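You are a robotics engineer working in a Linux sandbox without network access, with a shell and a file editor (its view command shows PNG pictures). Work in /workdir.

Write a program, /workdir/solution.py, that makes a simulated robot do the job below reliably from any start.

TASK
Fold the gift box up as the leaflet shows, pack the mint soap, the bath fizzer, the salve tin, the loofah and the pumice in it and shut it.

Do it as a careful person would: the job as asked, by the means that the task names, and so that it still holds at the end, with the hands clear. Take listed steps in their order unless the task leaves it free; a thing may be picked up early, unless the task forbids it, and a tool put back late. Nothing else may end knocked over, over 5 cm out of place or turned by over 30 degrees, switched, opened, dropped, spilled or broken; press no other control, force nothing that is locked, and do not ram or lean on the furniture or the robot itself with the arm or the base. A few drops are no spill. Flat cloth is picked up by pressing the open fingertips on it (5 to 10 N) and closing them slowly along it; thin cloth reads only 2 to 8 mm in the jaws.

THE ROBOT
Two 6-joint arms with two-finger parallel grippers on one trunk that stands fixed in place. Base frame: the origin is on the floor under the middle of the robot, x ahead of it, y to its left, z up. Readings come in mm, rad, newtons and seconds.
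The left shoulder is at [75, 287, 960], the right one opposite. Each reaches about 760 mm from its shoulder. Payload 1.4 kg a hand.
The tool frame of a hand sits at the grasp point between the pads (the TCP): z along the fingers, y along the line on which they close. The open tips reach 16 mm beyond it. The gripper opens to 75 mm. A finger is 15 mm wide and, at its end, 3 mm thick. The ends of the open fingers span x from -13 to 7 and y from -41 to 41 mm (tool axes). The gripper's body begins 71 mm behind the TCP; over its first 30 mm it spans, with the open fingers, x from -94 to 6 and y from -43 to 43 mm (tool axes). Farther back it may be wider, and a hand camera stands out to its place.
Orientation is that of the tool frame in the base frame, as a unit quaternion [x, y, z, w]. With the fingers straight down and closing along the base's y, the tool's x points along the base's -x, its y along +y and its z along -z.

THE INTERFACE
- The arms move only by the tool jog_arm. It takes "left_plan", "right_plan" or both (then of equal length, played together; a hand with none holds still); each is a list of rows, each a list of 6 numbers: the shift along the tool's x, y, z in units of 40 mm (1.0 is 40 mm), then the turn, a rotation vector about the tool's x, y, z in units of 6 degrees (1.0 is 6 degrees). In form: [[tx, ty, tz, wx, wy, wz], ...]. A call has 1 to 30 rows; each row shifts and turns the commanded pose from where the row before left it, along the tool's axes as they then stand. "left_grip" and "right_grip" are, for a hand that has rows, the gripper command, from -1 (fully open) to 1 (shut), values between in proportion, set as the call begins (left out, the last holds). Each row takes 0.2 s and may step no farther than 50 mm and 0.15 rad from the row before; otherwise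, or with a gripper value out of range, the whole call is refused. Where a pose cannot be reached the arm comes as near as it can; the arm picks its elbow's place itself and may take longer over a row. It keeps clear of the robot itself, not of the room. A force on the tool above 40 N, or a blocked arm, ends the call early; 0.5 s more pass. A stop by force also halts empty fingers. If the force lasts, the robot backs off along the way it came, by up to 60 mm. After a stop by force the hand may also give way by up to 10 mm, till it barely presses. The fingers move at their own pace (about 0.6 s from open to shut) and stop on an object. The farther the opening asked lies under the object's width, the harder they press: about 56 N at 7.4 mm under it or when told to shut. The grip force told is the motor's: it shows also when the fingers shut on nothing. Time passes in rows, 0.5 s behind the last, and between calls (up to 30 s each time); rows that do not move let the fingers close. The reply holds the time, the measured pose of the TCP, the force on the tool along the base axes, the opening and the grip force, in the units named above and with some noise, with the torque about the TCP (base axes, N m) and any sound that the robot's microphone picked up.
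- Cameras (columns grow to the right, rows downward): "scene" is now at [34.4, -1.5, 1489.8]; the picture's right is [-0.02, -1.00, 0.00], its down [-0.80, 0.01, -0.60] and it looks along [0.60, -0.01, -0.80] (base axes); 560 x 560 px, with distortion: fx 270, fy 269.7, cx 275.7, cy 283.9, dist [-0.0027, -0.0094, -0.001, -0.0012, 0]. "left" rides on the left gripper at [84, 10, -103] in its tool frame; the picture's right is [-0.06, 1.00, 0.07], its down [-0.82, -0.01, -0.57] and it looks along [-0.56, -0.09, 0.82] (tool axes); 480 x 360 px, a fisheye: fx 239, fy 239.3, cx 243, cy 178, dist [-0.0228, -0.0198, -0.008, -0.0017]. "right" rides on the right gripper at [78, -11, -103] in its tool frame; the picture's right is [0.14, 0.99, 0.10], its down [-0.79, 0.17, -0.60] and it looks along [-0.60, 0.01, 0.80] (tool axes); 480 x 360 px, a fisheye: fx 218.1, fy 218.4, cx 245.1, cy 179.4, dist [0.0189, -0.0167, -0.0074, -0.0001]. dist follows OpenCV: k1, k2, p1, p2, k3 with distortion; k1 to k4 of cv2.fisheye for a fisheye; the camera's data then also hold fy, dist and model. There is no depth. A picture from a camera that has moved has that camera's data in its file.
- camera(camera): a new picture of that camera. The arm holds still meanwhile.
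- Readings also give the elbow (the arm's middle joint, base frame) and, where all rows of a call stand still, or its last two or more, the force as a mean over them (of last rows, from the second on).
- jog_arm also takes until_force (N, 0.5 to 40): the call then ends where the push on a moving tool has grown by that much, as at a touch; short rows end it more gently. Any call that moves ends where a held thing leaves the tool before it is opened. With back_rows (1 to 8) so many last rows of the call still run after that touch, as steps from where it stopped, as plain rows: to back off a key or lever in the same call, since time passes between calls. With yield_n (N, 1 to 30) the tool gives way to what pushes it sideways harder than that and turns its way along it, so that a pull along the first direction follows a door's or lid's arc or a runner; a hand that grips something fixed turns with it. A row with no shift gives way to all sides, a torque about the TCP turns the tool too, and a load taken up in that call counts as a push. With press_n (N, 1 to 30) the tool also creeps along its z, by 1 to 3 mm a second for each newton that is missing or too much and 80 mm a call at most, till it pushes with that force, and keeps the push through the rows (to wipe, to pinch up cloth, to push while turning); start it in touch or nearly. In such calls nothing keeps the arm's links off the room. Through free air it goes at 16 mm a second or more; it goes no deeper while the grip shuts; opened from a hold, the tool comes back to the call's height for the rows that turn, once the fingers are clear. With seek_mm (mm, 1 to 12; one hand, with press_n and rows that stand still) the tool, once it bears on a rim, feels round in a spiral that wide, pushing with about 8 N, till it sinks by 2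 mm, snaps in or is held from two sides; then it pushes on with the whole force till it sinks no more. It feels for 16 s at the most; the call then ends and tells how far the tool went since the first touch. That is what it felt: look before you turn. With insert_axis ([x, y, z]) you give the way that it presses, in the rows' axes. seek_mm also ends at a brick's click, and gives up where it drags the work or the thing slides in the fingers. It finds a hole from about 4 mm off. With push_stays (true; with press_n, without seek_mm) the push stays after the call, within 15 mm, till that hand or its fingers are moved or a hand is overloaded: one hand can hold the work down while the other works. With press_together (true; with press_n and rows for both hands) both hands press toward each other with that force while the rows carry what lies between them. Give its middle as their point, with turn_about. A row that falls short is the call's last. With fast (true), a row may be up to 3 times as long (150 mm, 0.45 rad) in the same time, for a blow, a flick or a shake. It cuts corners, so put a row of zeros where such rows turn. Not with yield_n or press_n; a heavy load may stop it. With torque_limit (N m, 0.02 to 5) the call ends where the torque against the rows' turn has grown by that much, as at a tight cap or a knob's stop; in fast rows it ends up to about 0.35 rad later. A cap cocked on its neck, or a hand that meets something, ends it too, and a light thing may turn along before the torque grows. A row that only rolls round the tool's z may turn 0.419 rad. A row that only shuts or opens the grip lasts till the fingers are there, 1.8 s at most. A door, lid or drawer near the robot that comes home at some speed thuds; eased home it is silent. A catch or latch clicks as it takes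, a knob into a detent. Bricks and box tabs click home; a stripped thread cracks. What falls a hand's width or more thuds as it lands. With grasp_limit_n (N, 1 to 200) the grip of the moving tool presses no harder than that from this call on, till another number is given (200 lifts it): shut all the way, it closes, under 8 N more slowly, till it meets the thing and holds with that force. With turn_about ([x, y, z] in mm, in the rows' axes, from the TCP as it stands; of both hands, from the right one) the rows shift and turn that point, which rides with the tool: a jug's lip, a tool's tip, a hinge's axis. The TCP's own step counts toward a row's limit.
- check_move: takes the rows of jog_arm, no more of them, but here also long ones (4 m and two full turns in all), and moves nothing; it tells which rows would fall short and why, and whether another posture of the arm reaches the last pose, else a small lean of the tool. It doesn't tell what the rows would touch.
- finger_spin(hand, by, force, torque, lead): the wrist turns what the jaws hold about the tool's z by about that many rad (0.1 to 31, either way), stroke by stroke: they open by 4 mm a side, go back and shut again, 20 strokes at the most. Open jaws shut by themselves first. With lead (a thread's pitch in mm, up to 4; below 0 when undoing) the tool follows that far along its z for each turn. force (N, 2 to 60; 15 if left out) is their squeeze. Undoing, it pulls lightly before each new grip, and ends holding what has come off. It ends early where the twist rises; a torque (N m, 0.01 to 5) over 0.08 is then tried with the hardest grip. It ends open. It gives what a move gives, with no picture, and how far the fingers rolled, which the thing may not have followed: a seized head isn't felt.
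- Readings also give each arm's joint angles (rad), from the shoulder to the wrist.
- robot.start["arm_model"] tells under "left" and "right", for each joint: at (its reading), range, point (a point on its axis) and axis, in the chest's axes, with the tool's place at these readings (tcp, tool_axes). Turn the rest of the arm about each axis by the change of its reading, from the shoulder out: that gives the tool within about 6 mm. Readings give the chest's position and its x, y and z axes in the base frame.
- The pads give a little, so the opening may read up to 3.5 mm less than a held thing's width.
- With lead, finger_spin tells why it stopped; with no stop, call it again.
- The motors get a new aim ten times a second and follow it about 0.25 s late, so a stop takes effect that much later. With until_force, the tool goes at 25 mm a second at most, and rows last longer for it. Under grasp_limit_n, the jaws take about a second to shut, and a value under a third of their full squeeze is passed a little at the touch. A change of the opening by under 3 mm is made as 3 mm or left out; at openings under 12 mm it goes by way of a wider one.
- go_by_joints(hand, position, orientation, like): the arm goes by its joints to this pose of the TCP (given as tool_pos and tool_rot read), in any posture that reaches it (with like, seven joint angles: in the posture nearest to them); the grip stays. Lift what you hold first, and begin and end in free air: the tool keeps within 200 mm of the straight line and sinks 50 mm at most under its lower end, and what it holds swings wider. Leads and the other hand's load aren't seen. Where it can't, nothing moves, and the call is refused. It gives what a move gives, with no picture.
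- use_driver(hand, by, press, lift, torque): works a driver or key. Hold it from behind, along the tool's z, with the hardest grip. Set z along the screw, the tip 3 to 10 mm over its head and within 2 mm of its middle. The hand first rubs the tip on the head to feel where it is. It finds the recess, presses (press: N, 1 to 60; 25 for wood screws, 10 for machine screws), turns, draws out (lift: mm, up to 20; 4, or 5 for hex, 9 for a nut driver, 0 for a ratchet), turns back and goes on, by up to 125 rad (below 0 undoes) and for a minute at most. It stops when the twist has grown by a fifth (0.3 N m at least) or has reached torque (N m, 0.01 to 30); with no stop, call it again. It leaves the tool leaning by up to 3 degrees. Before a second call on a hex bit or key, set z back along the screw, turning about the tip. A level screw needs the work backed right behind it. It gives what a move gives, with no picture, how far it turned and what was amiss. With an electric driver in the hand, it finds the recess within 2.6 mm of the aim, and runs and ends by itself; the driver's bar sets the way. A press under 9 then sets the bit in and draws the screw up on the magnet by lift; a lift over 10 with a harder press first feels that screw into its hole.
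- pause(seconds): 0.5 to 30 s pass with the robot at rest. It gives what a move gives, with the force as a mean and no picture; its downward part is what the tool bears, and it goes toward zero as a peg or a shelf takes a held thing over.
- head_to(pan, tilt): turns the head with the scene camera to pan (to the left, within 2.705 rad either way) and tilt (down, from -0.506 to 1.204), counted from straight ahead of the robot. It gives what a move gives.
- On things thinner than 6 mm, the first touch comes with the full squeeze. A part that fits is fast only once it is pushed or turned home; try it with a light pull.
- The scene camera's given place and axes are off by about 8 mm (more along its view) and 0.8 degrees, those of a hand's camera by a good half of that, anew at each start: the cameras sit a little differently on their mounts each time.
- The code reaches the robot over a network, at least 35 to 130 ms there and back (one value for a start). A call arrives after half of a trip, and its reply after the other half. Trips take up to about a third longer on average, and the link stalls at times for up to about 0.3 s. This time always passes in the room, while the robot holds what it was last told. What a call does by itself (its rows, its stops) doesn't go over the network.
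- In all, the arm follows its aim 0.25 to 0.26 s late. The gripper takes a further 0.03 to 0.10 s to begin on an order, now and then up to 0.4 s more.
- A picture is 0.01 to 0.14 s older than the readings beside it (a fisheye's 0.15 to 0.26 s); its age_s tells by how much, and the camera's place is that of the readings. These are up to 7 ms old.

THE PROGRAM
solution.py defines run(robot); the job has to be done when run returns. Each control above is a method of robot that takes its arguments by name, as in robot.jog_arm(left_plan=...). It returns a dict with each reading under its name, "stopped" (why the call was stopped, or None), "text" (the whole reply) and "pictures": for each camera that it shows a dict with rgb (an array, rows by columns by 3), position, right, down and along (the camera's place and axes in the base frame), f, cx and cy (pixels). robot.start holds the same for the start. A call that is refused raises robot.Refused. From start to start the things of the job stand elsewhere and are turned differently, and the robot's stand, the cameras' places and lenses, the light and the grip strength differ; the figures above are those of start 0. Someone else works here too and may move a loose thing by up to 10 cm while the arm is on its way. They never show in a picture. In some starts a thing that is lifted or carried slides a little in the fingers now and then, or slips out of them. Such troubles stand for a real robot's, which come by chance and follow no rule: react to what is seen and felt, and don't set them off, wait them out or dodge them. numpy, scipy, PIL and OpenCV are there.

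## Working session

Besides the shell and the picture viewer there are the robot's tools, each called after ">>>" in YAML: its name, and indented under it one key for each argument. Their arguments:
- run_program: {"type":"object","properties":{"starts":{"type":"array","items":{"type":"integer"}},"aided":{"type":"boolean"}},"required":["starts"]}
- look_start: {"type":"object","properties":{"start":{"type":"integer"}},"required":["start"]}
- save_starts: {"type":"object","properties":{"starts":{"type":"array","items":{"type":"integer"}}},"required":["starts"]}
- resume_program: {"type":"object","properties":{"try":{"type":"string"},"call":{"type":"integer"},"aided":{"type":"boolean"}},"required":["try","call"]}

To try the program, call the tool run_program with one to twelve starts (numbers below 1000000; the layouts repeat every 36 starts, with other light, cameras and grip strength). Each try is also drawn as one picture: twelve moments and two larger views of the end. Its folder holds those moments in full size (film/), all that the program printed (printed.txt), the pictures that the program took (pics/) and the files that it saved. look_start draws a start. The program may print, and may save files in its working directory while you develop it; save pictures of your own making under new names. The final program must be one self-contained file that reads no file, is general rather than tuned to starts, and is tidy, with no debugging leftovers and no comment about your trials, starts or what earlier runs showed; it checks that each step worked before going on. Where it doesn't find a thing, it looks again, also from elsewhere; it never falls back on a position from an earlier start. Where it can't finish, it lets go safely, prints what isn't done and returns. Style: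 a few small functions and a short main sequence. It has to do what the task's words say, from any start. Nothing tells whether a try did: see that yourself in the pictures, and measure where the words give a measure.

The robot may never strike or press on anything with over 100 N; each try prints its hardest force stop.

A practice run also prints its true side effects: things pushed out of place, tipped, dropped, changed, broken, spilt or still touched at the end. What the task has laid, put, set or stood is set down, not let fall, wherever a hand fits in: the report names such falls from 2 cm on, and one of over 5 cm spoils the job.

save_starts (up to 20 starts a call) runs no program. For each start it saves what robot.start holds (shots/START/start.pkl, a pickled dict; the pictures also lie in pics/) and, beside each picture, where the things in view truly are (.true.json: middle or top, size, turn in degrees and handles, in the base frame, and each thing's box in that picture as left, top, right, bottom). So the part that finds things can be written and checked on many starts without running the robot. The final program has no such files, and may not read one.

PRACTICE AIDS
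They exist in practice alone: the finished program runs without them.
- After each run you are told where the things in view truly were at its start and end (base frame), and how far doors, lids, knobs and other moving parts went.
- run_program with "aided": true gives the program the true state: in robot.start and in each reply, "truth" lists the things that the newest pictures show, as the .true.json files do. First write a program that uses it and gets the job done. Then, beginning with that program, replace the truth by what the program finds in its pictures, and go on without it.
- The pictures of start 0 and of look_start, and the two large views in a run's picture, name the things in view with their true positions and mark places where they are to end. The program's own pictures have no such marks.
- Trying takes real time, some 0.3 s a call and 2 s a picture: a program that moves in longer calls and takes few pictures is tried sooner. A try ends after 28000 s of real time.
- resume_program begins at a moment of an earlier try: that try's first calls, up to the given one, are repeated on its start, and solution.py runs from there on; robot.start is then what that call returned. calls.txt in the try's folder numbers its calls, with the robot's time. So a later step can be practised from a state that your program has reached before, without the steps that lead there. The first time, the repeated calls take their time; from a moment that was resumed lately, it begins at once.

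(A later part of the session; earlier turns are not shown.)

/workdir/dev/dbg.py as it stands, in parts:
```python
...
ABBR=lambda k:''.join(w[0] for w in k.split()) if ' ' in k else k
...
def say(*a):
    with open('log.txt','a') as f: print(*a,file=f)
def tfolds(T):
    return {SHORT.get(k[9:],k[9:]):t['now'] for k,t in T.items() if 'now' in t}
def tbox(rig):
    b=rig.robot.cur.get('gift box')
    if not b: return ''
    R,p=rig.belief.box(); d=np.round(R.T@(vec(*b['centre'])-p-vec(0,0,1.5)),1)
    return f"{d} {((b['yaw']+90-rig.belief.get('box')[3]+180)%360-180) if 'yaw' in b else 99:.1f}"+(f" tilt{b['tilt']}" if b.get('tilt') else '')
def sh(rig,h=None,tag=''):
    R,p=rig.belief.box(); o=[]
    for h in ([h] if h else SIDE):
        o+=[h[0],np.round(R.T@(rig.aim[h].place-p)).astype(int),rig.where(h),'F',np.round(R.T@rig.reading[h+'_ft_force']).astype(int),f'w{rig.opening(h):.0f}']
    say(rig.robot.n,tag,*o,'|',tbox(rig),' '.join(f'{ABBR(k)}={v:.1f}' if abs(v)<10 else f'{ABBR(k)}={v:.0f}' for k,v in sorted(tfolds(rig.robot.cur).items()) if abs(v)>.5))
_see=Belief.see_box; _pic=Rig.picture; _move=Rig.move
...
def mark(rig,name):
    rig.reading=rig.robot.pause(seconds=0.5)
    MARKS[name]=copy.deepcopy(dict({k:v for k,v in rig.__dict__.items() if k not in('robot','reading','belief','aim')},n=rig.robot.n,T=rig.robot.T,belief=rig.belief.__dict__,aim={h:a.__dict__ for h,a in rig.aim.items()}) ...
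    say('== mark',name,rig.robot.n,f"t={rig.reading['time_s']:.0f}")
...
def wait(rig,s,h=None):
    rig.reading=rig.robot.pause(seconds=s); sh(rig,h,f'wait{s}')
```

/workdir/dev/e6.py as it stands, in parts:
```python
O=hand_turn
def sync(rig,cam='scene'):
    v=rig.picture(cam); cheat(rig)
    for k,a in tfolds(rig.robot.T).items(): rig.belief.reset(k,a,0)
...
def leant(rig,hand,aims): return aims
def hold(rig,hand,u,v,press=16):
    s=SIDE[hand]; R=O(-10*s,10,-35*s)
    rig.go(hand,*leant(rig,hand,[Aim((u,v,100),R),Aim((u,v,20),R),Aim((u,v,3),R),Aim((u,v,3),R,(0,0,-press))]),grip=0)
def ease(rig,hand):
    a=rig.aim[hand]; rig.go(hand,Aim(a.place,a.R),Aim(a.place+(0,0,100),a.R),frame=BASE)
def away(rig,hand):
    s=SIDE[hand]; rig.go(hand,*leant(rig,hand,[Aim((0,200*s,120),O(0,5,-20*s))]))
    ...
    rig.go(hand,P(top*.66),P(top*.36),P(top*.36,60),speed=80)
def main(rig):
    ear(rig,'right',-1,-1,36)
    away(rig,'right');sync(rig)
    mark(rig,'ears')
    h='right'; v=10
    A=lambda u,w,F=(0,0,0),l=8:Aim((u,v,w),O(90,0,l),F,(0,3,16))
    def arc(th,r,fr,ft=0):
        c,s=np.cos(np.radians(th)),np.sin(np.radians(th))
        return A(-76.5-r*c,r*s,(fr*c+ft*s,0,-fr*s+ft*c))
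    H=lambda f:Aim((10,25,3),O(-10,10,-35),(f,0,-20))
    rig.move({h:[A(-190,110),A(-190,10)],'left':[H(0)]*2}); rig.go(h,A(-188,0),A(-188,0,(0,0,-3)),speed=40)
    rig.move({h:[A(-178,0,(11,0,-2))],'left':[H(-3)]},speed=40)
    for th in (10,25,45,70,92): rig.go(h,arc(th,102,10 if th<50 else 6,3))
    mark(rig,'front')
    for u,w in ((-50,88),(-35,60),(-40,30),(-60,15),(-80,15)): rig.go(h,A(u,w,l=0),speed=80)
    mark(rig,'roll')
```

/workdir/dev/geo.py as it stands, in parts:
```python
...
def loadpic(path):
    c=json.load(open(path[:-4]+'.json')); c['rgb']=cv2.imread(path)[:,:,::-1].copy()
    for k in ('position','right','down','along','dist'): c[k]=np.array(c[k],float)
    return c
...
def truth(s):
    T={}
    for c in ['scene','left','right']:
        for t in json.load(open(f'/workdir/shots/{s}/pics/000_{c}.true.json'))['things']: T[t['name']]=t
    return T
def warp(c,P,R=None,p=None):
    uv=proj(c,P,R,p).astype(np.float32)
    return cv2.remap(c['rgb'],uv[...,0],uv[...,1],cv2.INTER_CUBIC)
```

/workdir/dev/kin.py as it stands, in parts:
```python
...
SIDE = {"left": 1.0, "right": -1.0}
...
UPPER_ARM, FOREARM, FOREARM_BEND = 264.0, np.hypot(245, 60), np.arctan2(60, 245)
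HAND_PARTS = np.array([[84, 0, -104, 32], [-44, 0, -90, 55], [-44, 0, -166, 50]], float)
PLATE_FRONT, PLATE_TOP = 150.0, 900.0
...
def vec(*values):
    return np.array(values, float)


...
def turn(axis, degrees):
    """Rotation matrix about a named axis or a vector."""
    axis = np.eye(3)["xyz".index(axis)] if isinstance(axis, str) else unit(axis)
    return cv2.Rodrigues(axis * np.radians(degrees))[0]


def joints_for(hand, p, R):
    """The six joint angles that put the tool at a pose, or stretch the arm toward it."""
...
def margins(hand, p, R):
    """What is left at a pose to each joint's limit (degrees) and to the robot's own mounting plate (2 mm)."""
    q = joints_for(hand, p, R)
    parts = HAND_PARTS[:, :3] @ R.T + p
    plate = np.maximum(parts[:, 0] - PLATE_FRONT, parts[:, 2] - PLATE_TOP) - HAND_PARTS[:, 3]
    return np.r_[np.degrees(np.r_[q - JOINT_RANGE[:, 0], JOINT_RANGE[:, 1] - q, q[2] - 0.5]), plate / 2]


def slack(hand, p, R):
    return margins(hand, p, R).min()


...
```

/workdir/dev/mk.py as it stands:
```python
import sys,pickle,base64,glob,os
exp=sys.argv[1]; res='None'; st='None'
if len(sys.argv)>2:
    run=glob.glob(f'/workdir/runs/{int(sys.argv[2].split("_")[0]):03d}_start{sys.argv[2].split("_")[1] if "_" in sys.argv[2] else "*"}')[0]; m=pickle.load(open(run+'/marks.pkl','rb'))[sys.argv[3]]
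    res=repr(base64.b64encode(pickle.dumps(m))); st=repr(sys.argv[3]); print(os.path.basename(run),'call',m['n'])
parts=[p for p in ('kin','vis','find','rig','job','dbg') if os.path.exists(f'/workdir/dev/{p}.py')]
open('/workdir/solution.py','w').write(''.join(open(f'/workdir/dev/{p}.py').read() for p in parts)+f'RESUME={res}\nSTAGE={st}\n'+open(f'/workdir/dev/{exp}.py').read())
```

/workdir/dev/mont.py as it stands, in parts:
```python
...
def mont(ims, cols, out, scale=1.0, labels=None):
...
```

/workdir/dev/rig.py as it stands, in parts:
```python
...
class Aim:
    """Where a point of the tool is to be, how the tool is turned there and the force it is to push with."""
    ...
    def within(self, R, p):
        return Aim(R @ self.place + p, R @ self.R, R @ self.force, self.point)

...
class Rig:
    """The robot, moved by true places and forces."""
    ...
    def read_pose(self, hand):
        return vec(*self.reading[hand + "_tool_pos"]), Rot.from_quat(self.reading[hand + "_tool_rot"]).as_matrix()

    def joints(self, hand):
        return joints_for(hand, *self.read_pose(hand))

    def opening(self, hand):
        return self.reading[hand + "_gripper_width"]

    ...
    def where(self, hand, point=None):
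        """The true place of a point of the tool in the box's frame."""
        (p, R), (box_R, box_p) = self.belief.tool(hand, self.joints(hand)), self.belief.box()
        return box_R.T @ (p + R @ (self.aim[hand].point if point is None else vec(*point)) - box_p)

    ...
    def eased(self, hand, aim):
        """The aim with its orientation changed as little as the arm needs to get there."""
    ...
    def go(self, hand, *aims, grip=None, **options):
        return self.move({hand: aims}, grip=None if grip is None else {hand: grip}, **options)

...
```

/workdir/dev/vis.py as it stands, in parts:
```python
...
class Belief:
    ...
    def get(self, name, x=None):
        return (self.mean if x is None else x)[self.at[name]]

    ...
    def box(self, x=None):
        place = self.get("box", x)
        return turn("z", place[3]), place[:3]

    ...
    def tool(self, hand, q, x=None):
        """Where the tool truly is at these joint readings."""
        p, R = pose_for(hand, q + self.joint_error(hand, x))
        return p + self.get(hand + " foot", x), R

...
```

View /workdir/runs/026_start27/film.png

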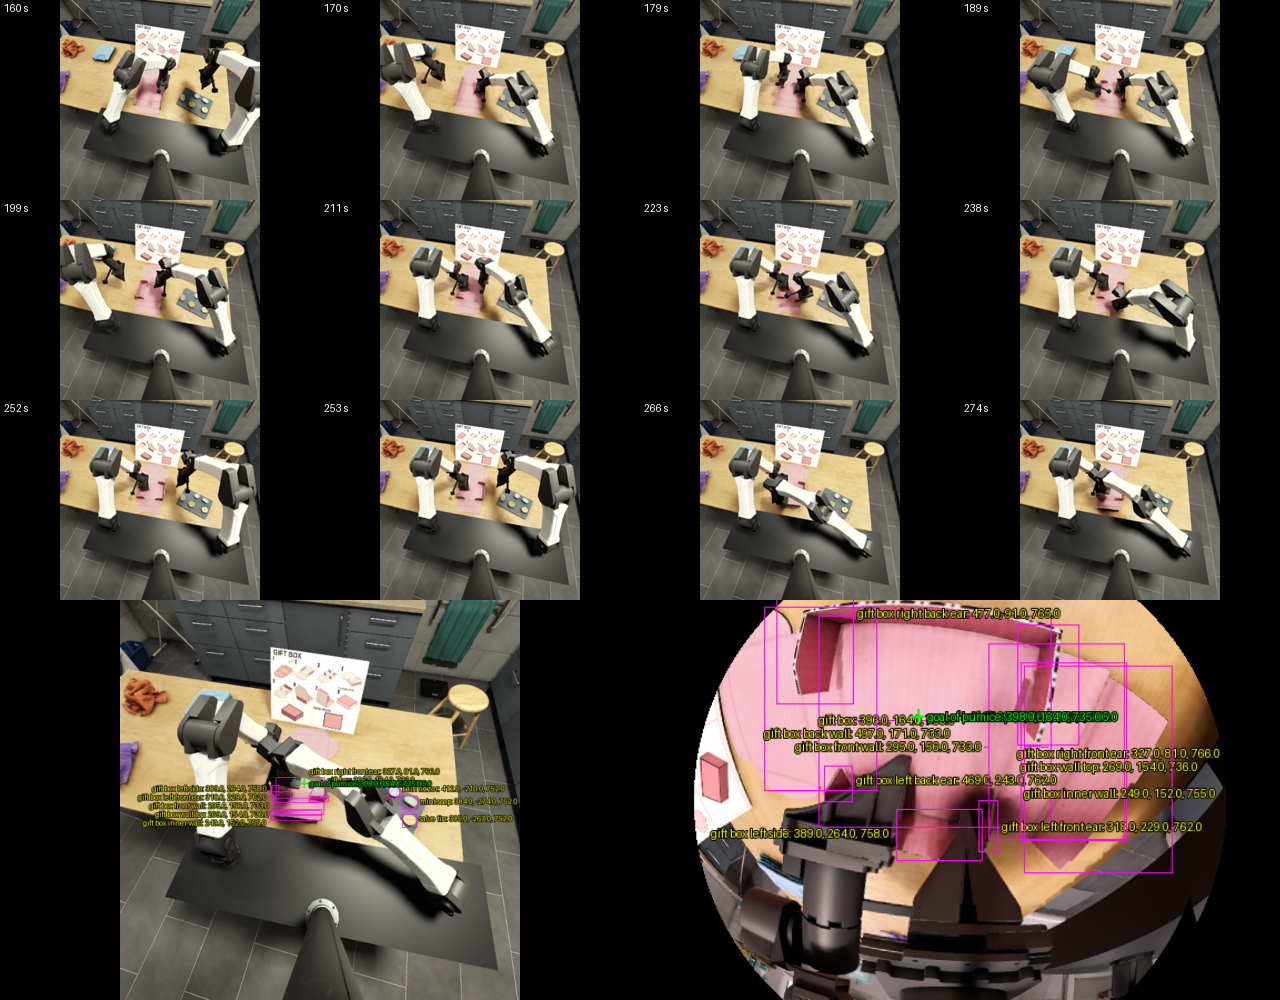

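```bash
cd /workdir; dev/L | tail -32; ls runs/026_start27/film; cat dev/dv.py dev/geo.py dev/mont.py
```

```text
162 r [-116 -96 15] [-116.9 -95.6 17.] F [0 0 1] w0 | [1.3 -2.4 -0.8] -0.6 lbe=80 lfe=89 ls=81 rfe=36 rs=77
163 r [-39 -84 36] [-40.3 -80.7 36.7] F [0 2 0] w0 | [1.3 -2.4 -0.8] -0.6 lbe=80 lfe=89 ls=81 rbe=87 rfe=149 rs=71
164 wait3 r [-39 -84 36] [-40.6 -80.6 36.3] F [-1 0 0] w0 | [1.3 -2.4 -0.8] -0.6 lbe=80 lfe=89 ls=81 rbe=87 rfe=150 rs=71
165 r [-95 -64 80] [-94. -65.8 76.1] F [-1 -1 -1] w0 | [1.3 -2.4 -0.8] -0.6 lbe=80 lfe=89 ls=81 rbe=87 rfe=85 rs=71
166 r [0 -200 120] [-1. -200.9 116.2] F [2 0 0] w0 | [1.3 -2.4 -0.8] -0.6 lbe=80 lfe=89 ls=81 rbe=87 rfe=85 rs=71
== mark ears 169 t=254
 !! 170 right hand out of reach, approached as far as the arm can row 13 (row 13: the arm would meet the other arm; short by 10.0 mm and 0.052 rad)
170 l [10 25 3] [13.3 22.2 3.5] F [1 -1 18] w0 r [-180 2 128] [-179.5 1.6 128.] F [4 7 0] w0 | [1.5 -2.3 -0.8] -0.6 lbe=80 lfe=89 ls=81 rbe=87 rs=71
171 r [-188 10 0] [-186.2 6.5 6.1] F [-2 -5 7] w0 | [1.5 -2.3 -0.8] -0.6 lbe=80 lfe=89 ls=81 rbe=87 rs=71
172 l [10 25 3] [9.4 22. 2.4] F [4 -1 20] w0 r [-178 10 0] [-179.3 4.9 6.] F [-10 3 4] w0 | [1.5 -2.3 -0.8] -0.6 lbe=80 lfe=89 ls=81 rbe=87 rs=71
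173 r [-177 10 18] [-178.6 5.2 11.9] F [-6 9 -2] w0 | [1.5 -2.3 -0.8] -0.6 front=1.0 inner=1.5 lbe=80 lfe=89 ls=81 rbe=87 rfe=85 top=1.6
174 r [-169 10 43] [-172.3 4.2 36.2] F [-6 9 0] w0 | [2.5 -2.4 -0.8] -0.6 front=6.7 inner=9.9 lbe=80 lfe=89 ls=81 rbe=87 rfe=85 top=11
175 r [-149 10 72] [-136.9 3.7 60.9] F [-2 4 3] w0 | [2.5 -2.4 -0.8] -0.6 front=5.6 inner=20 lbe=80 lfe=89 ls=81 rbe=87 rfe=85 top=57
176 r [-111 10 96] [-88.1 -1.3 73.6] F [5 7 -1] w0 | [2.5 -2.4 -0.8] -0.6 inner=4.2 lbe=80 lfe=89 ls=81 rbe=87 rfe=85 top=41
177 r [-73 10 102] [-62. -3.3 76.2] F [6 8 0] w0 | [2.5 -2.4 -0.8] -0.6 inner=4.2 lbe=80 lfe=89 ls=81 rbe=87 rfe=85 top=41
== mark front 178 t=269
 !! 179 right hand out of reach, approached as far as the arm can row 2 (row 2: the arm would meet the other arm; short by 6.0 mm and 0.035 rad)
179 r [-52 0 99] [-51.7 0.5 99.1] F [-5 -8 1] w0 | [2.5 -2.4 -0.8] -0.6 inner=4.2 lbe=80 lfe=89 ls=81 rbe=87 rfe=85 top=41
 !! 180 right hand out of reach, approached as far as the arm can row 1 (row 1: the arm would meet the other arm; short by 15.0 mm and 0.035 rad)
180 r [-51 1 100] [-51.5 0.7 99.8] F [-1 -1 0] w0 | [1.5 -2.3 -0.8] -0.6 inner=4.2 lbe=80 lfe=89 ls=81 rbe=87 rfe=85 top=41
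 !! 181 right hand out of reach, approached as far as the arm can row 2 (row 2: the arm would meet the other arm; short by 14.0 mm and 0.0 rad)
181 r [-50 3 90] [-49.9 3.1 90.] F [-1 -3 0] w0 | [1.5 -2.3 -0.8] -0.6 inner=4.2 lbe=80 lfe=89 ls=81 rbe=87 rfe=85 top=41
 !! 182 right hand out of reach, approached as far as the arm can row 1 (row 1: the arm would meet the other arm; short by 15.0 mm and 0.017 rad)
182 r [-50 3 90] [-49.9 3.1 90.1] F [-1 -2 1] w0 | [1.5 -2.3 -0.8] -0.6 inner=4.2 lbe=80 lfe=89 ls=81 rbe=87 rfe=85 top=41
 !! 183 right hand out of reach, approached as far as the arm can row 1 (row 1: the arm would meet the other arm; short by 13.0 mm and 0.017 rad)
183 r [-50 3 90] [-49.9 3.1 90.1] F [-1 -2 0] w0 | [1.5 -2.3 -0.8] -0.6 inner=4.2 lbe=80 lfe=89 ls=81 rbe=87 rfe=85 top=41
== mark roll 184 t=274
00_160s.png
01_170s.png
02_179s.png
03_189s.png
04_199s.png
05_211s.png
06_223s.png
07_238s.png
08_252s.png
09_253s.png
10_266s.png
11_274s.png
import sys,pickle,json,glob; sys.path.insert(0,'/workdir/dev')
from mont import mont
from geo import loadpic,truth
for _f in ('kin','vis'): exec(open(f'/workdir/dev/{_f}.py').read())
np.set_printoptions(precision=2,suppress=True,linewidth=200)
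def draw(view,R,t,folds,s=2):
    im=cv2.resize(view.rgb[:,:,::-1].astype(np.uint8),None,fx=s,fy=s,interpolation=cv2.INTER_CUBIC)
    f=lambda p:np.round((p+.5)*s*16-8).astype(np.int32)
    for (_,_,_,o),(Rp,tp) in zip(PANELS.values(),panel_frames(folds).values()):
        ring=np.array([np.linspace(vec(*a,1.5),vec(*b,1.5),8) for a,b in zip(o,o[1:]+o[:1])]).reshape(-1,3)
        ov=im.copy(); cv2.polylines(ov,[f(view.pixels((ring@Rp.T+tp)@R.T+t))],True,(255,0,0),1,cv2.LINE_AA,4); im=cv2.addWeighted(ov,.5,im,.5,0)
    if hasattr(view,'debug'):
        px,n,o,c=view.debug[:4]
        for p,k,oo in zip(px+n*o[:,None],c,o): cv2.circle(im,tuple(map(int,f(p))),20,(0,160,0) if k>.3 and abs(oo)<1.2 else (0,0,255),-1,cv2.LINE_AA,4)
    return im
def truebox(T):
    T={k.replace('gift box ',''):v for k,v in T.items()}
    b=T['gift box']; yaw=b['yaw']+90
    loc={'front wall':(-76.5,0),'left side':(0,96.5),'right side':(0,-96.5),'back wall':(76.5,0)}
    A=[(0,0)];B=[b['centre'][:2]]
    for k,v in loc.items():
        if k in T and np.linalg.norm(turn('z',yaw)[:2,:2]@v+b['centre'][:2]-T[k]['pivot'][:2])<2.5: A.append(v);B.append(T[k]['pivot'][:2])
    A=np.array(A,float);B=np.array(B,float)
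    if len(A)>2:
        a=A-A.mean(0);c=B-B.mean(0); y2=np.degrees(np.arctan2((a[:,0]*c[:,1]-a[:,1]*c[:,0]).sum(),(a*c).sum())); yaw=yaw+0.6*((y2-yaw+180)%360-180)
    R=turn('z',yaw); return R,vec(*(B.mean(0)-R[:2,:2]@A.mean(0)),(b['centre'][2]-1.5+b['foot_top_z'][0])/2)
import numpy as np, cv2, json, pickle
from scipy.spatial.transform import Rotation as Rot
def loadpic(path):
    c=json.load(open(path[:-4]+'.json')); c['rgb']=cv2.imread(path)[:,:,::-1].copy()
    for k in ('position','right','down','along','dist'): c[k]=np.array(c[k],float)
    return c
def camR(c):
    R=np.array([c['right'],c['down'],c['along']]).T
    u,_,v=np.linalg.svd(R); return u@v
def proj(c,P,R=None,p=None):
    R=camR(c) if R is None else R; p=c['position'] if p is None else p
    X=(np.asarray(P,float)-p)@R; d=c['dist']
    if c['model']=='fisheye':
        r=np.hypot(X[...,0],X[...,1])+1e-9; t=np.arctan2(r,X[...,2]); t2=t*t
        s=t*(1+t2*(d[0]+t2*(d[1]+t2*(d[2]+t2*d[3]))))/r
        s=np.where(t>1.3,1e3,s)
        x,y=X[...,0]*s,X[...,1]*s
    else:
        a,b=X[...,0]/X[...,2],X[...,1]/X[...,2]; r=a*a+b*b; k=1+r*(d[0]+r*(d[1]+r*d[4]))
        x=a*k+2*d[2]*a*b+d[3]*(r+2*a*a); y=b*k+d[2]*(r+2*b*b)+2*d[3]*a*b
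    return np.stack([c['f']*x+c['cx'],c['fy']*y+c['cy']],-1)
def truth(s):
    T={}
    for c in ['scene','left','right']:
        for t in json.load(open(f'/workdir/shots/{s}/pics/000_{c}.true.json'))['things']: T[t['name']]=t
    return T
def warp(c,P,R=None,p=None):
    uv=proj(c,P,R,p).astype(np.float32)
    return cv2.remap(c['rgb'],uv[...,0],uv[...,1],cv2.INTER_CUBIC)
import sys, cv2, numpy as np
def mont(ims, cols, out, scale=1.0, labels=None):
    ims=[cv2.imread(i) if isinstance(i,str) else i for i in ims]
    if scale!=1: ims=[cv2.resize(i,None,fx=scale,fy=scale,interpolation=cv2.INTER_CUBIC if scale>1 else cv2.INTER_AREA) for i in ims]
    h=max(i.shape[0] for i in ims); w=max(i.shape[1] for i in ims)
    rows=(len(ims)+cols-1)//cols
    M=np.zeros((rows*h,cols*w,3),np.uint8)
    for k,i in enumerate(ims):
        y,x=(k//cols)*h,(k%cols)*w
        M[y:y+i.shape[0],x:x+i.shape[1]]=i
        if labels: cv2.putText(M,str(labels[k]),(x+4,y+14),0,0.45,(0,255,255),1)
    cv2.imwrite(out,M)
if __name__=='__main__':
    import os
    mont(sys.argv[4:],int(sys.argv[2]),sys.argv[1],float(sys.argv[3]),[os.path.basename(s) for s in sys.argv[4:]])
```

```bash
cd /workdir; python3 - <<'E'
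s=open('dev/e6.py').read()
s=s[:s.index('def main(rig):')]
s=s.replace("def hold(rig,hand,u,v,press=16):\n    s=SIDE[hand]; R=O(-10*s,10,-35*s)","def hold(rig,hand,u,v,press=16,R=None):\n    s=SIDE[hand]; R=O(-10*s,10,-35*s) if R is None else R")
open('dev/ex.py','w').write(s)
m=open('dev/mk.py').read().replace("'job','dbg')","'job','dbg','ex')")
open('dev/mk.py','w').write(m)
E
cat > dev/e7.py <<'E'
def main(rig):
    h='left'
    VERB[0]=0
    ease(rig,'left'); away(rig,'left'); hold(rig,'right',45,0,20,O(65,20,-8)); VERB[0]=1
    sh(rig)
    mark(rig,'hold')
    U=lambda u,w,l,F=(0,0,0),o=0:Aim((u,0,w),O(-90,0,l),F,(0,o/2+(3 if o==0 else 0),16))
    Lo=lambda o,l,u=-78.5,w=24:Aim((u,0,w),O(-90,0,l),(0,0,0),(0,-o/2,16))
    rig.go(h,U(-190,100,10),U(-190,10,15)); rig.go(h,U(-188,0,15),U(-188,0,15,(0,0,-3)),speed=40)
    rig.go(h,U(-178,0,15,(9,0,-2)),speed=40)
    rig.go(h,U(-177,15,18,(7,0,2)))
    rig.go(h,U(-173,32,22,(4,0,2)))
    rig.go(h,U(-150,32,30))
    rig.go(h,U(-120,35,35))
    rig.go(h,U(-100,49,35,o=50),grip=50,grasp_limit_n=40)
    for u,w in ((-85,72),(-60,72),(-42,56)): rig.go(h,U(u,w,35,o=50))
    mark(rig,'over')
    for o,l in ((45,30),(38,20),(30,10),(20,3),(9,0)): rig.go(h,Lo(o,l),grip=o if o>10 else 0)
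    wait(rig,1,h); sync(rig,'right'); sh(rig,h)
    mark(rig,'roll')
E
python3 dev/mk.py e7 26_27 ears
```

```text
026_start27 call 169
```

>>> resume_program:
  try: "026_start27"
  call: 169
  aided: true

```text
start 27: the program ran to its end; ended at 287 s after 25 calls; force stops 0; side effects: the hand isn't clear of gb; picture: runs/027_start27/film.png
truly, at the start (base frame, mm): gift box middle [368.0, 120.0, 733.0], turned -84.0 degrees; mint soap middle [384.0, -274.0, 752.0], turned 57.0 degrees; gift box inside top [370.0, 121.0, 735.0], turned -84.0 degrees; bath fizzer middle [412.0, -210.0, 752.0], turned -143.0 degrees; salve tin middle [305.0, -267.0, 752.0], turned -82.0 degrees; loofah middle [333.0, -169.0, 753.0]; pumice middle [378.0, -97.0, 753.0], turned 0.0 degrees; gift box front wall middle [267.0, 110.0, 733.0], turned to -0.0 degrees (shut 90.0, open 0.0); gift box wall top middle [240.0, 107.0, 733.0], turned to -0.0 degrees (shut 90.0, open 0.0); gift box inner wall middle [212.0, 104.0, 733.0], turned to -0.0 degrees (shut 90.0, open 0.0); treats board middle [362.0, -198.0, 736.0], turned 159.0 degrees; gift box right front ear middle [279.0, -11.0, 733.0], turned to -0.0 degrees (shut 90.0, open 0.0); gift box right side middle [381.0, 0.0, 733.0], turned to 0.0 degrees (shut 90.0, open 0.0); gift box left front ear middle [253.0, 230.0, 733.0], turned to -0.0 degrees (shut 90.0, open 0.0); gift box left side middle [355.0, 241.0, 733.0], turned to 0.0 degrees (shut 90.0, open 0.0); gift box back wall middle [469.0, 131.0, 733.0], turned to -0.0 degrees (shut 90.0, open 0.0)
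truly, at the end (base frame, mm): gift box middle [402.0, 160.0, 733.0], turned -86.0 degrees; mint soap middle [384.0, -274.0, 752.0], turned 57.0 degrees; gift box inside top [404.0, 160.0, 735.0], turned -86.0 degrees; bath fizzer middle [412.0, -210.0, 752.0], turned -143.0 degrees; salve tin middle [305.0, -267.0, 752.0], turned -82.0 degrees; loofah middle [333.0, -169.0, 753.0]; pumice middle [378.0, -97.0, 753.0], turned 0.0 degrees; gift box front wall middle [301.0, 152.0, 733.0], turned to 0.0 degrees (shut 90.0, open 0.0); gift box back wall middle [503.0, 168.0, 733.0], turned to -0.0 degrees (shut 90.0, open 0.0); gift box left front ear middle [324.0, 226.0, 762.0], turned to 89.3 degrees (shut 90.0, open 0.0); gift box wall top middle [274.0, 150.0, 733.0], turned to 0.0 degrees (shut 90.0, open 0.0); gift box right back ear middle [483.0, 88.0, 765.0], turned to 87.3 degrees (shut 90.0, open 0.0); gift box right front ear middle [333.0, 78.0, 766.0], turned to 85.0 degrees (shut 90.0, open 0.0); gift box left back ear middle [474.0, 239.0, 762.0], turned to 80.1 degrees (shut 90.0, open 0.0); gift box inner wall middle [246.0, 148.0, 733.0], turned to -0.0 degrees (shut 90.0, open 0.0); gift box right side middle [410.0, 56.0, 757.0], turned to 70.8 degrees (shut 90.0, open 0.0)
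truly, parts that move: gift box front wall turns from 90 (shut) to 0 (open) degrees: -0 at the start, -0 to -0 on the way, 0 at the end; gift box wall top turns from 90 (shut) to 0 (open) degrees: -0 at the start, -0 to -0 on the way, 0 at the end; gift box inner wall turns from 90 (shut) to 0 (open) degrees: -0 at the start, -0 to -0 on the way, -0 at the end; gift box right front ear turns from 90 (shut) to 0 (open) degrees: -0 at the start, -0 to 149.5 on the way, 85 at the end; gift box right side turns from 90 (shut) to 0 (open) degrees: 0 at the start, 0 to 77.4 on the way, 70.8 at the end; gift box left front ear turns from 90 (shut) to 0 (open) degrees: -0 at the start, -0 to 89.4 on the way, 89.3 at the end; gift box left side turns from 90 (shut) to 0 (open) degrees: 0 at the start, 0 to 81.1 on the way, 81.1 at the end; gift box back wall turns from 90 (shut) to 0 (open) degrees: -0 at the start, -0 to -0 on the way, -0 at the end
```

```bash
cd /workdir; dev/L
```

```text
172 l [0 200 120] [1.7 197.2 120.7] F [-1 0 -1] w0 r [45 0 3] [39. -3.4 2.] F [1 1 21] w0 | [1.4 -3.3 -0.8] -0.6 lbe=80 lfe=89 ls=81 rbe=87 rfe=85 rs=71
== mark hold 173 t=263
 !! 174 stopped stopped in row 10 (right hand): the arm was blocked (forearm on the other arm); the commanded pose is now the measured one
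174 l [-124 72 122] [-123.8 72.3 122.2] F [0 0 0] w0 | [2.5 -2.4 -0.8] -0.6 lbe=80 lfe=89 ls=81 rbe=87 rfe=85 rs=71
 !! 175 stopped stopped in row 9 (left hand): the arm was blocked (forearm on the other arm); the commanded pose is now the measured one
175 l [-74 53 100] [-74.4 52.9 100.4] F [1 0 -1] w0 | [2.5 -2.4 -0.8] -0.6 lbe=80 lfe=89 ls=81 rbe=87 rs=71
 !! 176 stopped stopped in row 8 (left hand): the arm was blocked (forearm on the other arm); the commanded pose is now the measured one
176 l [-38 51 93] [-37.8 51. 93.2] F [1 2 0] w0 | [2.5 -2.4 -0.8] -0.6 lbe=80 lfe=89 ls=81 rbe=87 rfe=85 rs=71
 !! 177 stopped stopped in row 4 (right hand): the arm was blocked (forearm on the other arm); the commanded pose is now the measured one
177 l [-13 37 102] [-13.5 37.3 102.] F [0 0 -2] w0 | [5.3 -4.6 -0.8] -0.6 lbe=80 lfe=89 ls=81 rbe=87 rfe=85 rs=71
 !! 178 stopped stopped in row 5 (right hand): the arm was blocked (hand on something outside); the commanded pose is now the measured one
178 l [-38 24 104] [-37.9 23.5 103.7] F [2 -2 -1] w0 | [7.2 -6.8 -0.8] -0.6 lbe=80 lfe=89 ls=81 rbe=87 rfe=85 rs=71
179 l [-150 0 32] [-150.6 1.8 32.9] F [0 1 2] w0 | [7.2 -6.8 -0.8] -0.6 lbe=80 lfe=89 rbe=87 rfe=85 rs=71
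180 l [-120 0 35] [-121.3 1.2 36.5] F [0 0 0] w0 | [7.2 -6.8 -0.8] -0.6 lbe=80 lfe=89 rbe=87 rfe=85 rs=71
181 l [-100 0 49] [-101.7 1.7 48.8] F [1 0 0] w50 | [7.2 -6.8 -0.8] -0.6 lbe=80 lfe=89 rbe=87 rfe=85 rs=71
182 l [-85 0 72] [-87.4 0.5 70.7] F [-2 -1 -1] w50 | [7.2 -6.8 -0.8] -0.6 lbe=80 lfe=89 rbe=87 rfe=85 rs=71
183 l [-60 0 72] [-63.4 0.3 70.5] F [0 0 -1] w50 | [7.2 -6.8 -0.8] -0.6 lbe=80 lfe=89 rbe=87 rfe=85 rs=71
184 l [-42 0 56] [-45.4 2.9 55.9] F [-2 1 1] w50 | [7.2 -6.8 -0.8] -0.6 lbe=80 lfe=89 rbe=87 rfe=85 rs=71
== mark over 185 t=280
186 l [-78 0 24] [-80.4 1.3 25.2] F [-1 1 2] w46 | [7.2 -6.8 -0.8] -0.6 lbe=80 lfe=89 rbe=87 rfe=85 rs=71
187 l [-78 0 24] [-79.7 0.6 24.9] F [-1 1 0] w38 | [7.2 -6.8 -0.8] -0.6 lbe=80 lfe=89 rbe=87 rfe=85 rs=71
 !! 188 left hand out of reach, approached as far as the arm can row 1 (row 1: the arm would meet the other arm; short by 2.0 mm and 0.07 rad)
188 l [-69 1 46] [-68.5 0.7 45.7] F [-1 0 0] w32 | [7.2 -6.8 -0.8] -0.6 lbe=80 lfe=89 rbe=87 rfe=85 rs=71
 !! 189 left hand out of reach, approached as far as the arm can row 1 (row 1: the arm would meet the other arm; short by 2.0 mm and 0.087 rad)
189 l [-69 1 46] [-68.8 1.2 45.8] F [0 0 1] w20 | [7.2 -6.8 -0.8] -0.6 lbe=80 lfe=89 rbe=87 rfe=85 rs=71
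 !! 190 left hand out of reach, approached as far as the arm can row 1 (row 1: the arm would meet the other arm; short by 3.0 mm and 0.105 rad)
190 l [-69 0 46] [-68.6 0.5 45.6] F [2 -2 -1] w0 | [7.2 -6.8 -0.8] -0.6 lbe=80 lfe=89 rbe=87 rfe=85 rs=71
191 wait1 l [-69 0 46] [-68.1 1.2 45.5] F [0 0 0] w0 | [7.2 -6.8 -0.8] -0.6 lbe=80 lfe=89 rbe=87 rfe=85 rs=71
193 l [-74 5 46] [-73.8 5.7 45.5] F [-1 1 -1] w0 | [1.5 -2.3 -0.8] -0.6 lbe=80 lfe=89 rbe=87 rfe=85 rs=71
== mark roll 194 t=288
```

```bash
cd /workdir; ls runs/027_start27/film; python3 - <<'E'
import cv2,glob,sys
sys.path.insert(0,'dev')
from mont import mont
f=sorted(glob.glob('runs/027_start27/film/*'))
im=[cv2.imread(f[i]) for i in (1,2,3,4,6,10)]
print(im[0].shape)
h,w=im[0].shape[:2]
mont([i[int(h*.12):int(h*.68),int(w*.15):int(w*.85)] for i in im],3,'/tmp/a.png',1.3)
E
```

```text
00_232s.png
01_232s.png
02_245s.png
03_245s.png
04_245s.png
05_262s.png
06_262s.png
07_276s.png
08_276s.png
09_276s.png
10_287s.png
11_287s.png
(400, 640, 3)
```

View /tmp/a.png

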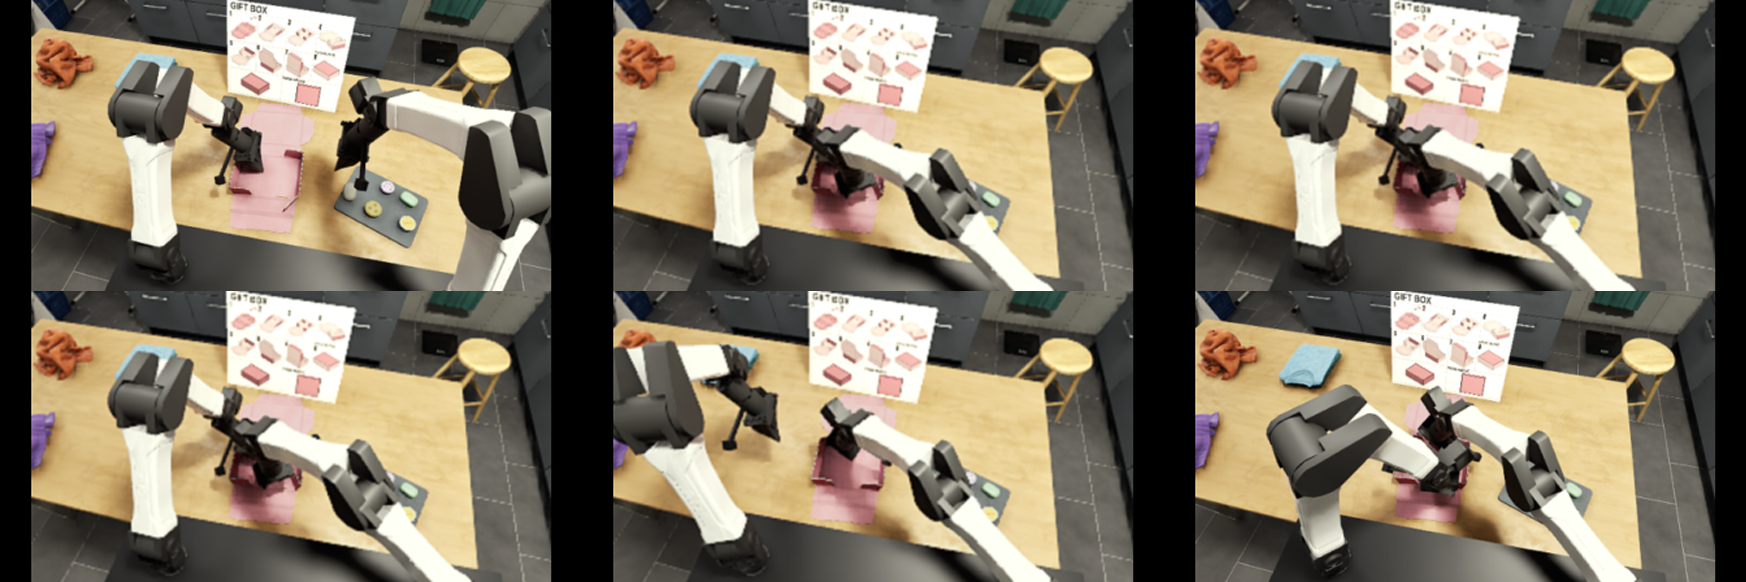

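```bash
cd /workdir; cat > dev/off.py <<'E'
import sys,pickle,json,glob,copy; sys.path.insert(0,'/workdir/dev')
for _f in ('kin','vis','rig'): exec(open(f'/workdir/dev/{_f}.py').read())
np.set_printoptions(precision=1,suppress=True,linewidth=200)
O=hand_turn
class Fake:
    def __init__(s):
        s.start=pickle.load(open('/workdir/shots/27/start.pkl','rb'))
def load(run,name):
    rig=Rig(Fake()); m=pickle.load(open(glob.glob(f'/workdir/runs/{run:03d}_*')[0]+'/marks.pkl','rb'))[name]
    m.pop('n');m.pop('T'); rig.belief.__dict__.update(m.pop('belief')); rig.aim={h:Aim(**a) for h,a in m.pop('aim').items()}; rig.__dict__.update(m); return rig
def pts(hand,p,R):
    q=joints_for(hand,p,R); s=SIDE[hand]; sw=turn('z',-s*np.degrees(q[0])); b=vec(60,300*s,960)
    e=vec(20+264*np.sin(q[1]),0,264*np.cos(q[1])); f=q[1]+q[2]-FOREARM_BEND
    j4=e+FOREARM*vec(np.sin(f),0,np.cos(f))
    return dict(q=np.degrees(q),elbow=b+sw@e,j4=b+sw@j4,j5=p-R@vec(44,0,166.3))
def desc(R):
    z=R[:,2]; return f'z{np.round(z,2)} x{np.round(R[:,0],2)}'
E
python3 - <<'E'
exec(open('/workdir/dev/off.py').read())
rig=load(27,'hold'); F=rig.belief.box()
print(pts('right',*rig.command['right'])); a=rig.aim['right']; print(pts('right',a.place-a.R@a.point,a.R),desc(a.R))
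U=lambda u,w,l,F=(0,0,0),o=0:Aim((u,0,w),O(-90,0,l),F,(0,o/2+(3 if o==0 else 0),16))
for A in (U(-190,100,10),U(-190,10,15),U(-150,32,30),U(-120,35,35)):
    a=rig.eased('left',A.within(*F)); print(pts('left',a.place-a.R@a.point,a.R),desc(a.R))
E
grep -n "^17[3-8]" runs/027_start27/calls.txt | cut -c1-300
```

```text
{'q': array([ 52.8,  86.7,  36.8,  52. ,  88.7, -19.3]), 'elbow': array([231.5, -74.2, 975.3]), 'j4': array([375.1, 114.9, 890.3]), 'j5': array([378.7, 119.6, 816.6])}
{'q': array([ 52.8,  76.7,  35.6,  41.1,  91.2, -19.3]), 'elbow': array([ 227.3,  -79.3, 1020.6]), 'j4': array([378. , 119.4, 982.9]), 'j5': array([397.9, 145.8, 916.7])} z[ 0.3  0.3 -0.9] x[-0.2 -0.9 -0.4]
{'q': array([ 50.9,   6.3, 130.2,  46.8,  89.6, -22.6]), 'elbow': array([  90.8,  262.1, 1222.4]), 'j4': array([ 224.8,   97.5, 1086.1]), 'j5': array([ 222.1,  100.8, 1012.2])} z[-0.  0. -1.] x[-0.3  1.   0.1]
{'q': array([ 50.5,  22.9, 136.3,  25.6,  87.9, -28.6]), 'elbow': array([ 138.2,  205.2, 1203.1]), 'j4': array([229.1,  94.9, 995.3]), 'j5': array([225.1,  99.7, 921.6])} z[-0.1  0.  -1. ] x[-0.2  1.   0.1]
{'q': array([ 53.8,  18.3, 137.5,  22.3, 103.9, -22.8]), 'elbow': array([ 120.8,  217. , 1210.7]), 'j4': array([ 212.4,   91.9, 1011.7]), 'j5': array([213.9,  90. , 937.8])} z[ 0.2  0.1 -1. ] x[-0.2  1.   0.1]
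{'q': array([ 54.1,  19.3, 138.9,  15.2, 113.2, -22.6]), 'elbow': array([ 122.8,  213.1, 1209.2]), 'j4': array([ 208.8,   94.1, 1004. ]), 'j5': array([213.8,  87.2, 930.5])} z[ 0.4  0.1 -0.9] x[-0.3  1.   0. ]
173:173 262.9 s pause
174:174 265.3 s jog_arm
175:175 267.6 s jog_arm
176:176 269.7 s jog_arm
177:177 270.9 s jog_arm
178:178 272.3 s jog_arm
```

```bash
cd /workdir; python3 - <<'E'
exec(open('/workdir/dev/dv.py').read())
ims=[]
for s in range(36):
    T=truth(s); c=loadpic(f'shots/{s}/pics/000_scene.png')
    import geo
    b=T.get('treats board'); z=T['gift box']['centre'][2]
    xs=np.arange(800,100,-4.); ys=np.arange(700,-400,-4.)
    P=np.stack([*np.meshgrid(xs,ys,indexing='ij'),np.full((len(xs),len(ys)),z)],-1)
    im=geo.warp(c,P)[:,:,::-1].copy()
    f=lambda x,y:(int((700-y)/4),int((800-x)/4))
    for sy in (300,-300): cv2.circle(im,f(60,sy),int(485/4),(0,255,0),1); 
    cv2.circle(im,f(60,-300),int(600/4),(255,0,0),1)
    ims.append(im)
mont(ims,6,'/tmp/a.png',1,list(range(36)))
E
```

```text
(no output)
```

View /tmp/a.png

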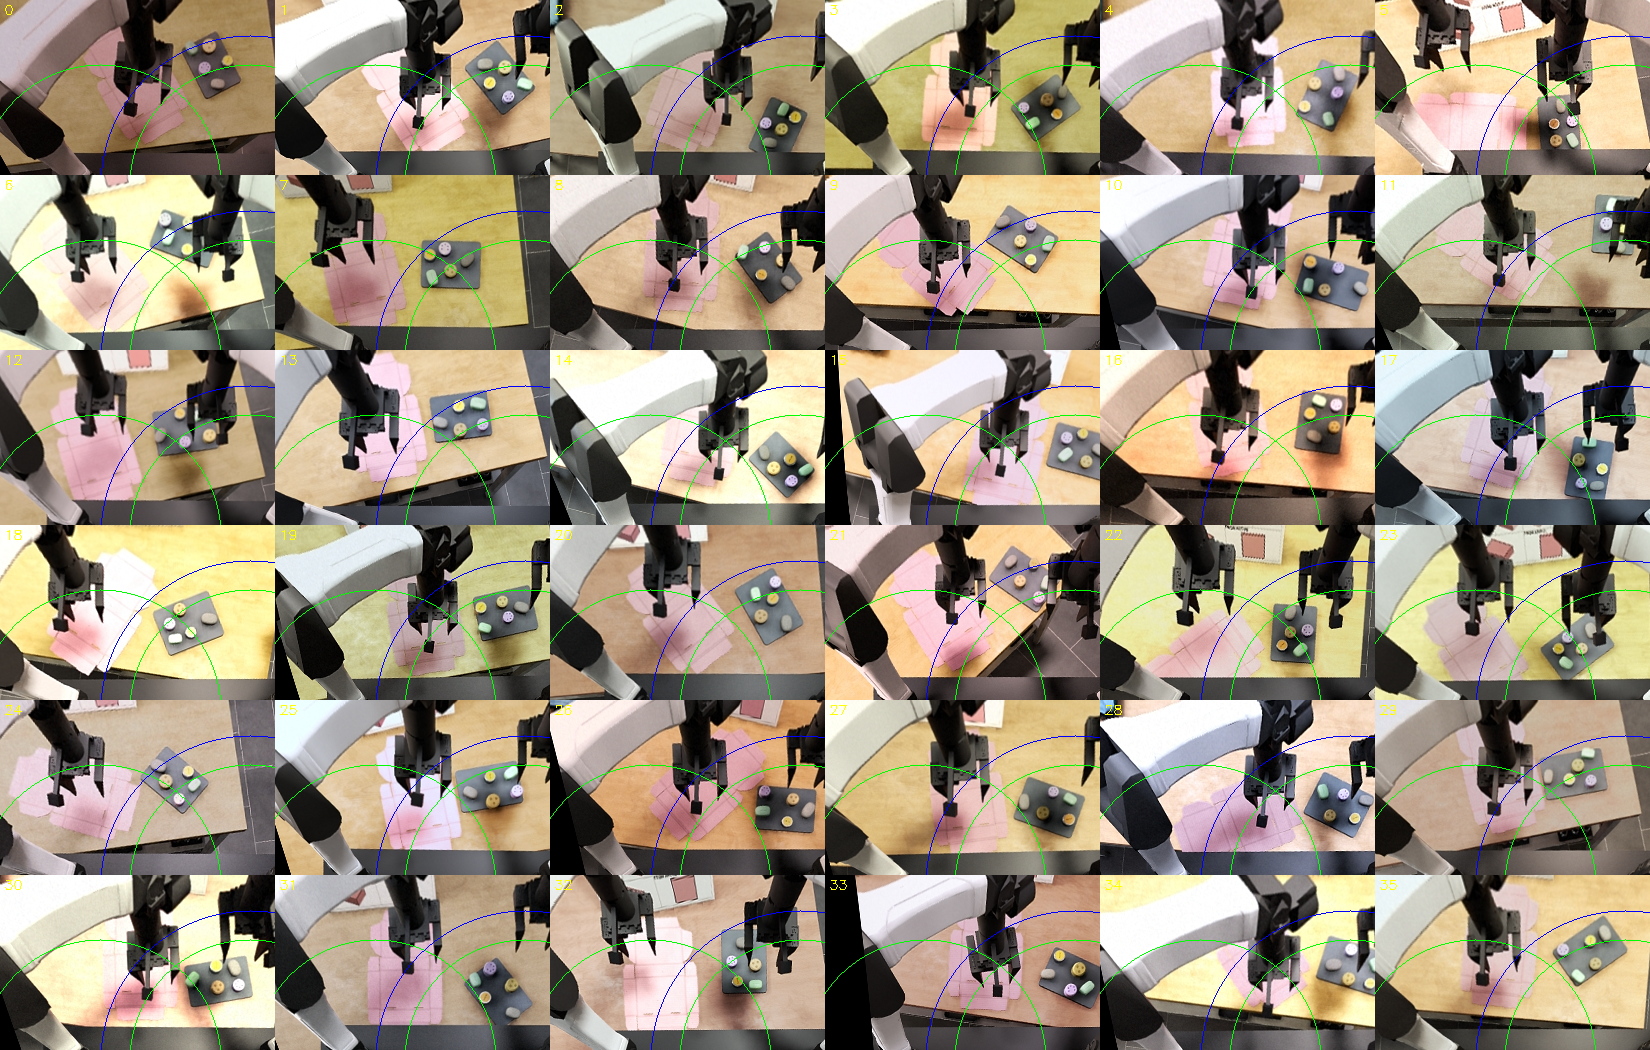

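```bash
cd /workdir; python3 - <<'E'
s=open('dev/kin.py').read()
s=s.replace("HAND_PARTS = np.array([[84, 0, -104, 32], [-44, 0, -90, 55], [-44, 0, -166, 50]], float)",
"""HAND_PARTS = np.array([[84, 0, -104, 30], [30, 0, -135, 22], [-44, 0, -122, 36], [-44, 0, -166, 42], [-15, 0, -30, 24],
                       [-78, 28, -88, 20], [-78, -28, -88, 20], [-10, 28, -88, 20], [-10, -28, -88, 20]], float)""")
s=s.replace("plate / 2]","plate]")
s=s.replace('''def slack(''','''def arm_balls(hand, p, R):
    """Balls (x, y, z, radius) that cover the hand and the forearm."""
    q, side = joints_for(hand, p, R), SIDE[hand]
    fore, swing = q[1] + q[2] - FOREARM_BEND, turn("z", -side * np.degrees(q[0]))
    elbow = vec(20 + UPPER_ARM * np.sin(q[1]), 0, UPPER_ARM * np.cos(q[1]))
    forearm = elbow + np.outer(np.linspace(0, FOREARM, 6), (np.sin(fore), 0, np.cos(fore)))
    places = np.r_[forearm @ swing.T + vec(60, 300 * side, 960), HAND_PARTS[:, :3] @ R.T + p]
    return np.c_[places, np.r_[65, 60, 50, 45, 45, 48, HAND_PARTS[:, 3]]]


def gap(one, other):
    """The clearance between two sets of balls."""
    return (np.linalg.norm(one[:, None, :3] - other[:, :3], axis=2) - one[:, None, 3] - other[:, 3]).min()


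def slack(''')
open('dev/kin.py','w').write(s)
s=open('dev/dbg.py').read()
s=s.replace("say(rig.robot.n,tag,*o,'|',","g=gap(*[arm_balls(h,*rig.read_pose(h)) for h in SIDE]); o+=[f'gap{g:.0f}'] if g<25 else []\n    say(rig.robot.n,tag,*o,'|',")
s=s.replace("f'w{rig.opening(h):.0f}']","f'w{rig.opening(h):.0f}','L',np.round(np.degrees(np.arcsin((R.T@rig.belief.tool(h,rig.joints(h))[1])[:2,2]))).astype(int)]")
s=s.replace("sorted(tfolds(rig.robot.cur).items()) if abs(v)>.5))","sorted(tfolds(rig.robot.cur).items()) if abs(v-LAST.get(k,0))>.7)); LAST.update({k:v for k,v in tfolds(rig.robot.cur).items() if abs(v-LAST.get(k,0))>.7})")
s=s.replace("LOG=[]","LOG=[]; LAST={}")
s=s.replace("'|',tbox(rig),' '.join(f'{ABBR(k)}={v:.1f}'","'|',newbox(rig),' '.join(f'{ABBR(k)}={v:.1f}'")
s=s.replace("def sh(","def newbox(rig):\n    t=tbox(rig); o=LAST.get('box'); LAST['box']=t or o; return '' if t==o else t\ndef sh(")
s=s.replace("d=np.round(R.T@(vec(*b['centre'])-p-vec(0,0,1.5)),1)","d=np.round(R.T@(vec(*b['centre'])-p-vec(0,0,1.5))).astype(int)")
s=s.replace("rig.where(h),'F'","np.round(rig.where(h)).astype(int),'F'")
open('dev/dbg.py','w').write(s)
E
python3 - <<'E'
exec(open('/workdir/dev/off.py').read())
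rig=load(27,'hold'); F=rig.belief.box()
U=lambda u,w,l,F=(0,0,0),o=0:Aim((u,15,w),O(-90,0,l),F,(0,o/2+(3 if o==0 else 0),16))
B=lambda h,a:arm_balls(h,a.place-a.R@a.point,a.R)
W=[rig.eased('left',A.within(*F)) for A in (U(-190,100,10),U(-190,0,15),U(-173,32,22),U(-150,32,30),U(-120,35,35),U(-42,56,35,o=50),U(-68,24,0))]
for a in W: print(desc(a.R))
for R in (O(65,20,-8),O(10,10,35),O(30,15,35),O(45,20,25),O(30,15,45)):
    a=rig.eased('right',Aim((45,-30,3),R).within(*F)); b=B('right',a); print(desc(a.R),[int(gap(b,B('left',w))) for w in W],F[0].T@(b[6,:3]-F[1]))
E
```

```text
z[ 0.2  0.  -1. ] x[-0.1  1.   0. ]
z[-0.  0. -1.] x[-0.2  1.   0.1]
z[ 0.1  0.1 -1. ] x[-0.2  1.   0. ]
z[ 0.3  0.1 -1. ] x[-0.2  1.   0. ]
z[ 0.4  0.1 -0.9] x[-0.2  1.   0. ]
z[ 0.6  0.1 -0.8] x[-0.1  1.   0. ]
z[ 0.  0. -1.] x[-0.1  1.   0. ]
z[ 0.2  0.3 -0.9] x[-0.3 -0.9 -0.3] [75, 48, 61, 66, 68, 50, -21] [ -16.4 -134.    85.9]
z[ 0.   0.6 -0.8] x[-1.  -0.1 -0.1] [136, 67, 77, 69, 58, 37, 9] [ -46.7 -106.5   87.9]
z[-0.1  0.6 -0.8] x[-0.9 -0.4 -0.2] [137, 94, 105, 98, 87, 67, 36] [ -28.8 -131.8   78.1]
z[-0.   0.6 -0.8] x[-0.7 -0.6 -0.4] [126, 103, 114, 107, 97, 77, 39] [ -23.3 -138.9   73.3]
z[-0.2  0.7 -0.7] x[-0.9 -0.4 -0.2] [148, 108, 119, 112, 102, 83, 51] [ -21.4 -142.9   68.6]
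```

```bash
cd /workdir; sed -i 's/hold(rig,.right.,45,0,20,O(65,20,-8))/hold(rig,"right",35,-15,20,O(30,15,33))/; s/Aim((u,0,w)/Aim((u,12,w)/g' dev/e7.py; python3 dev/mk.py e7 26_27 ears
```

```text
026_start27 call 169
```

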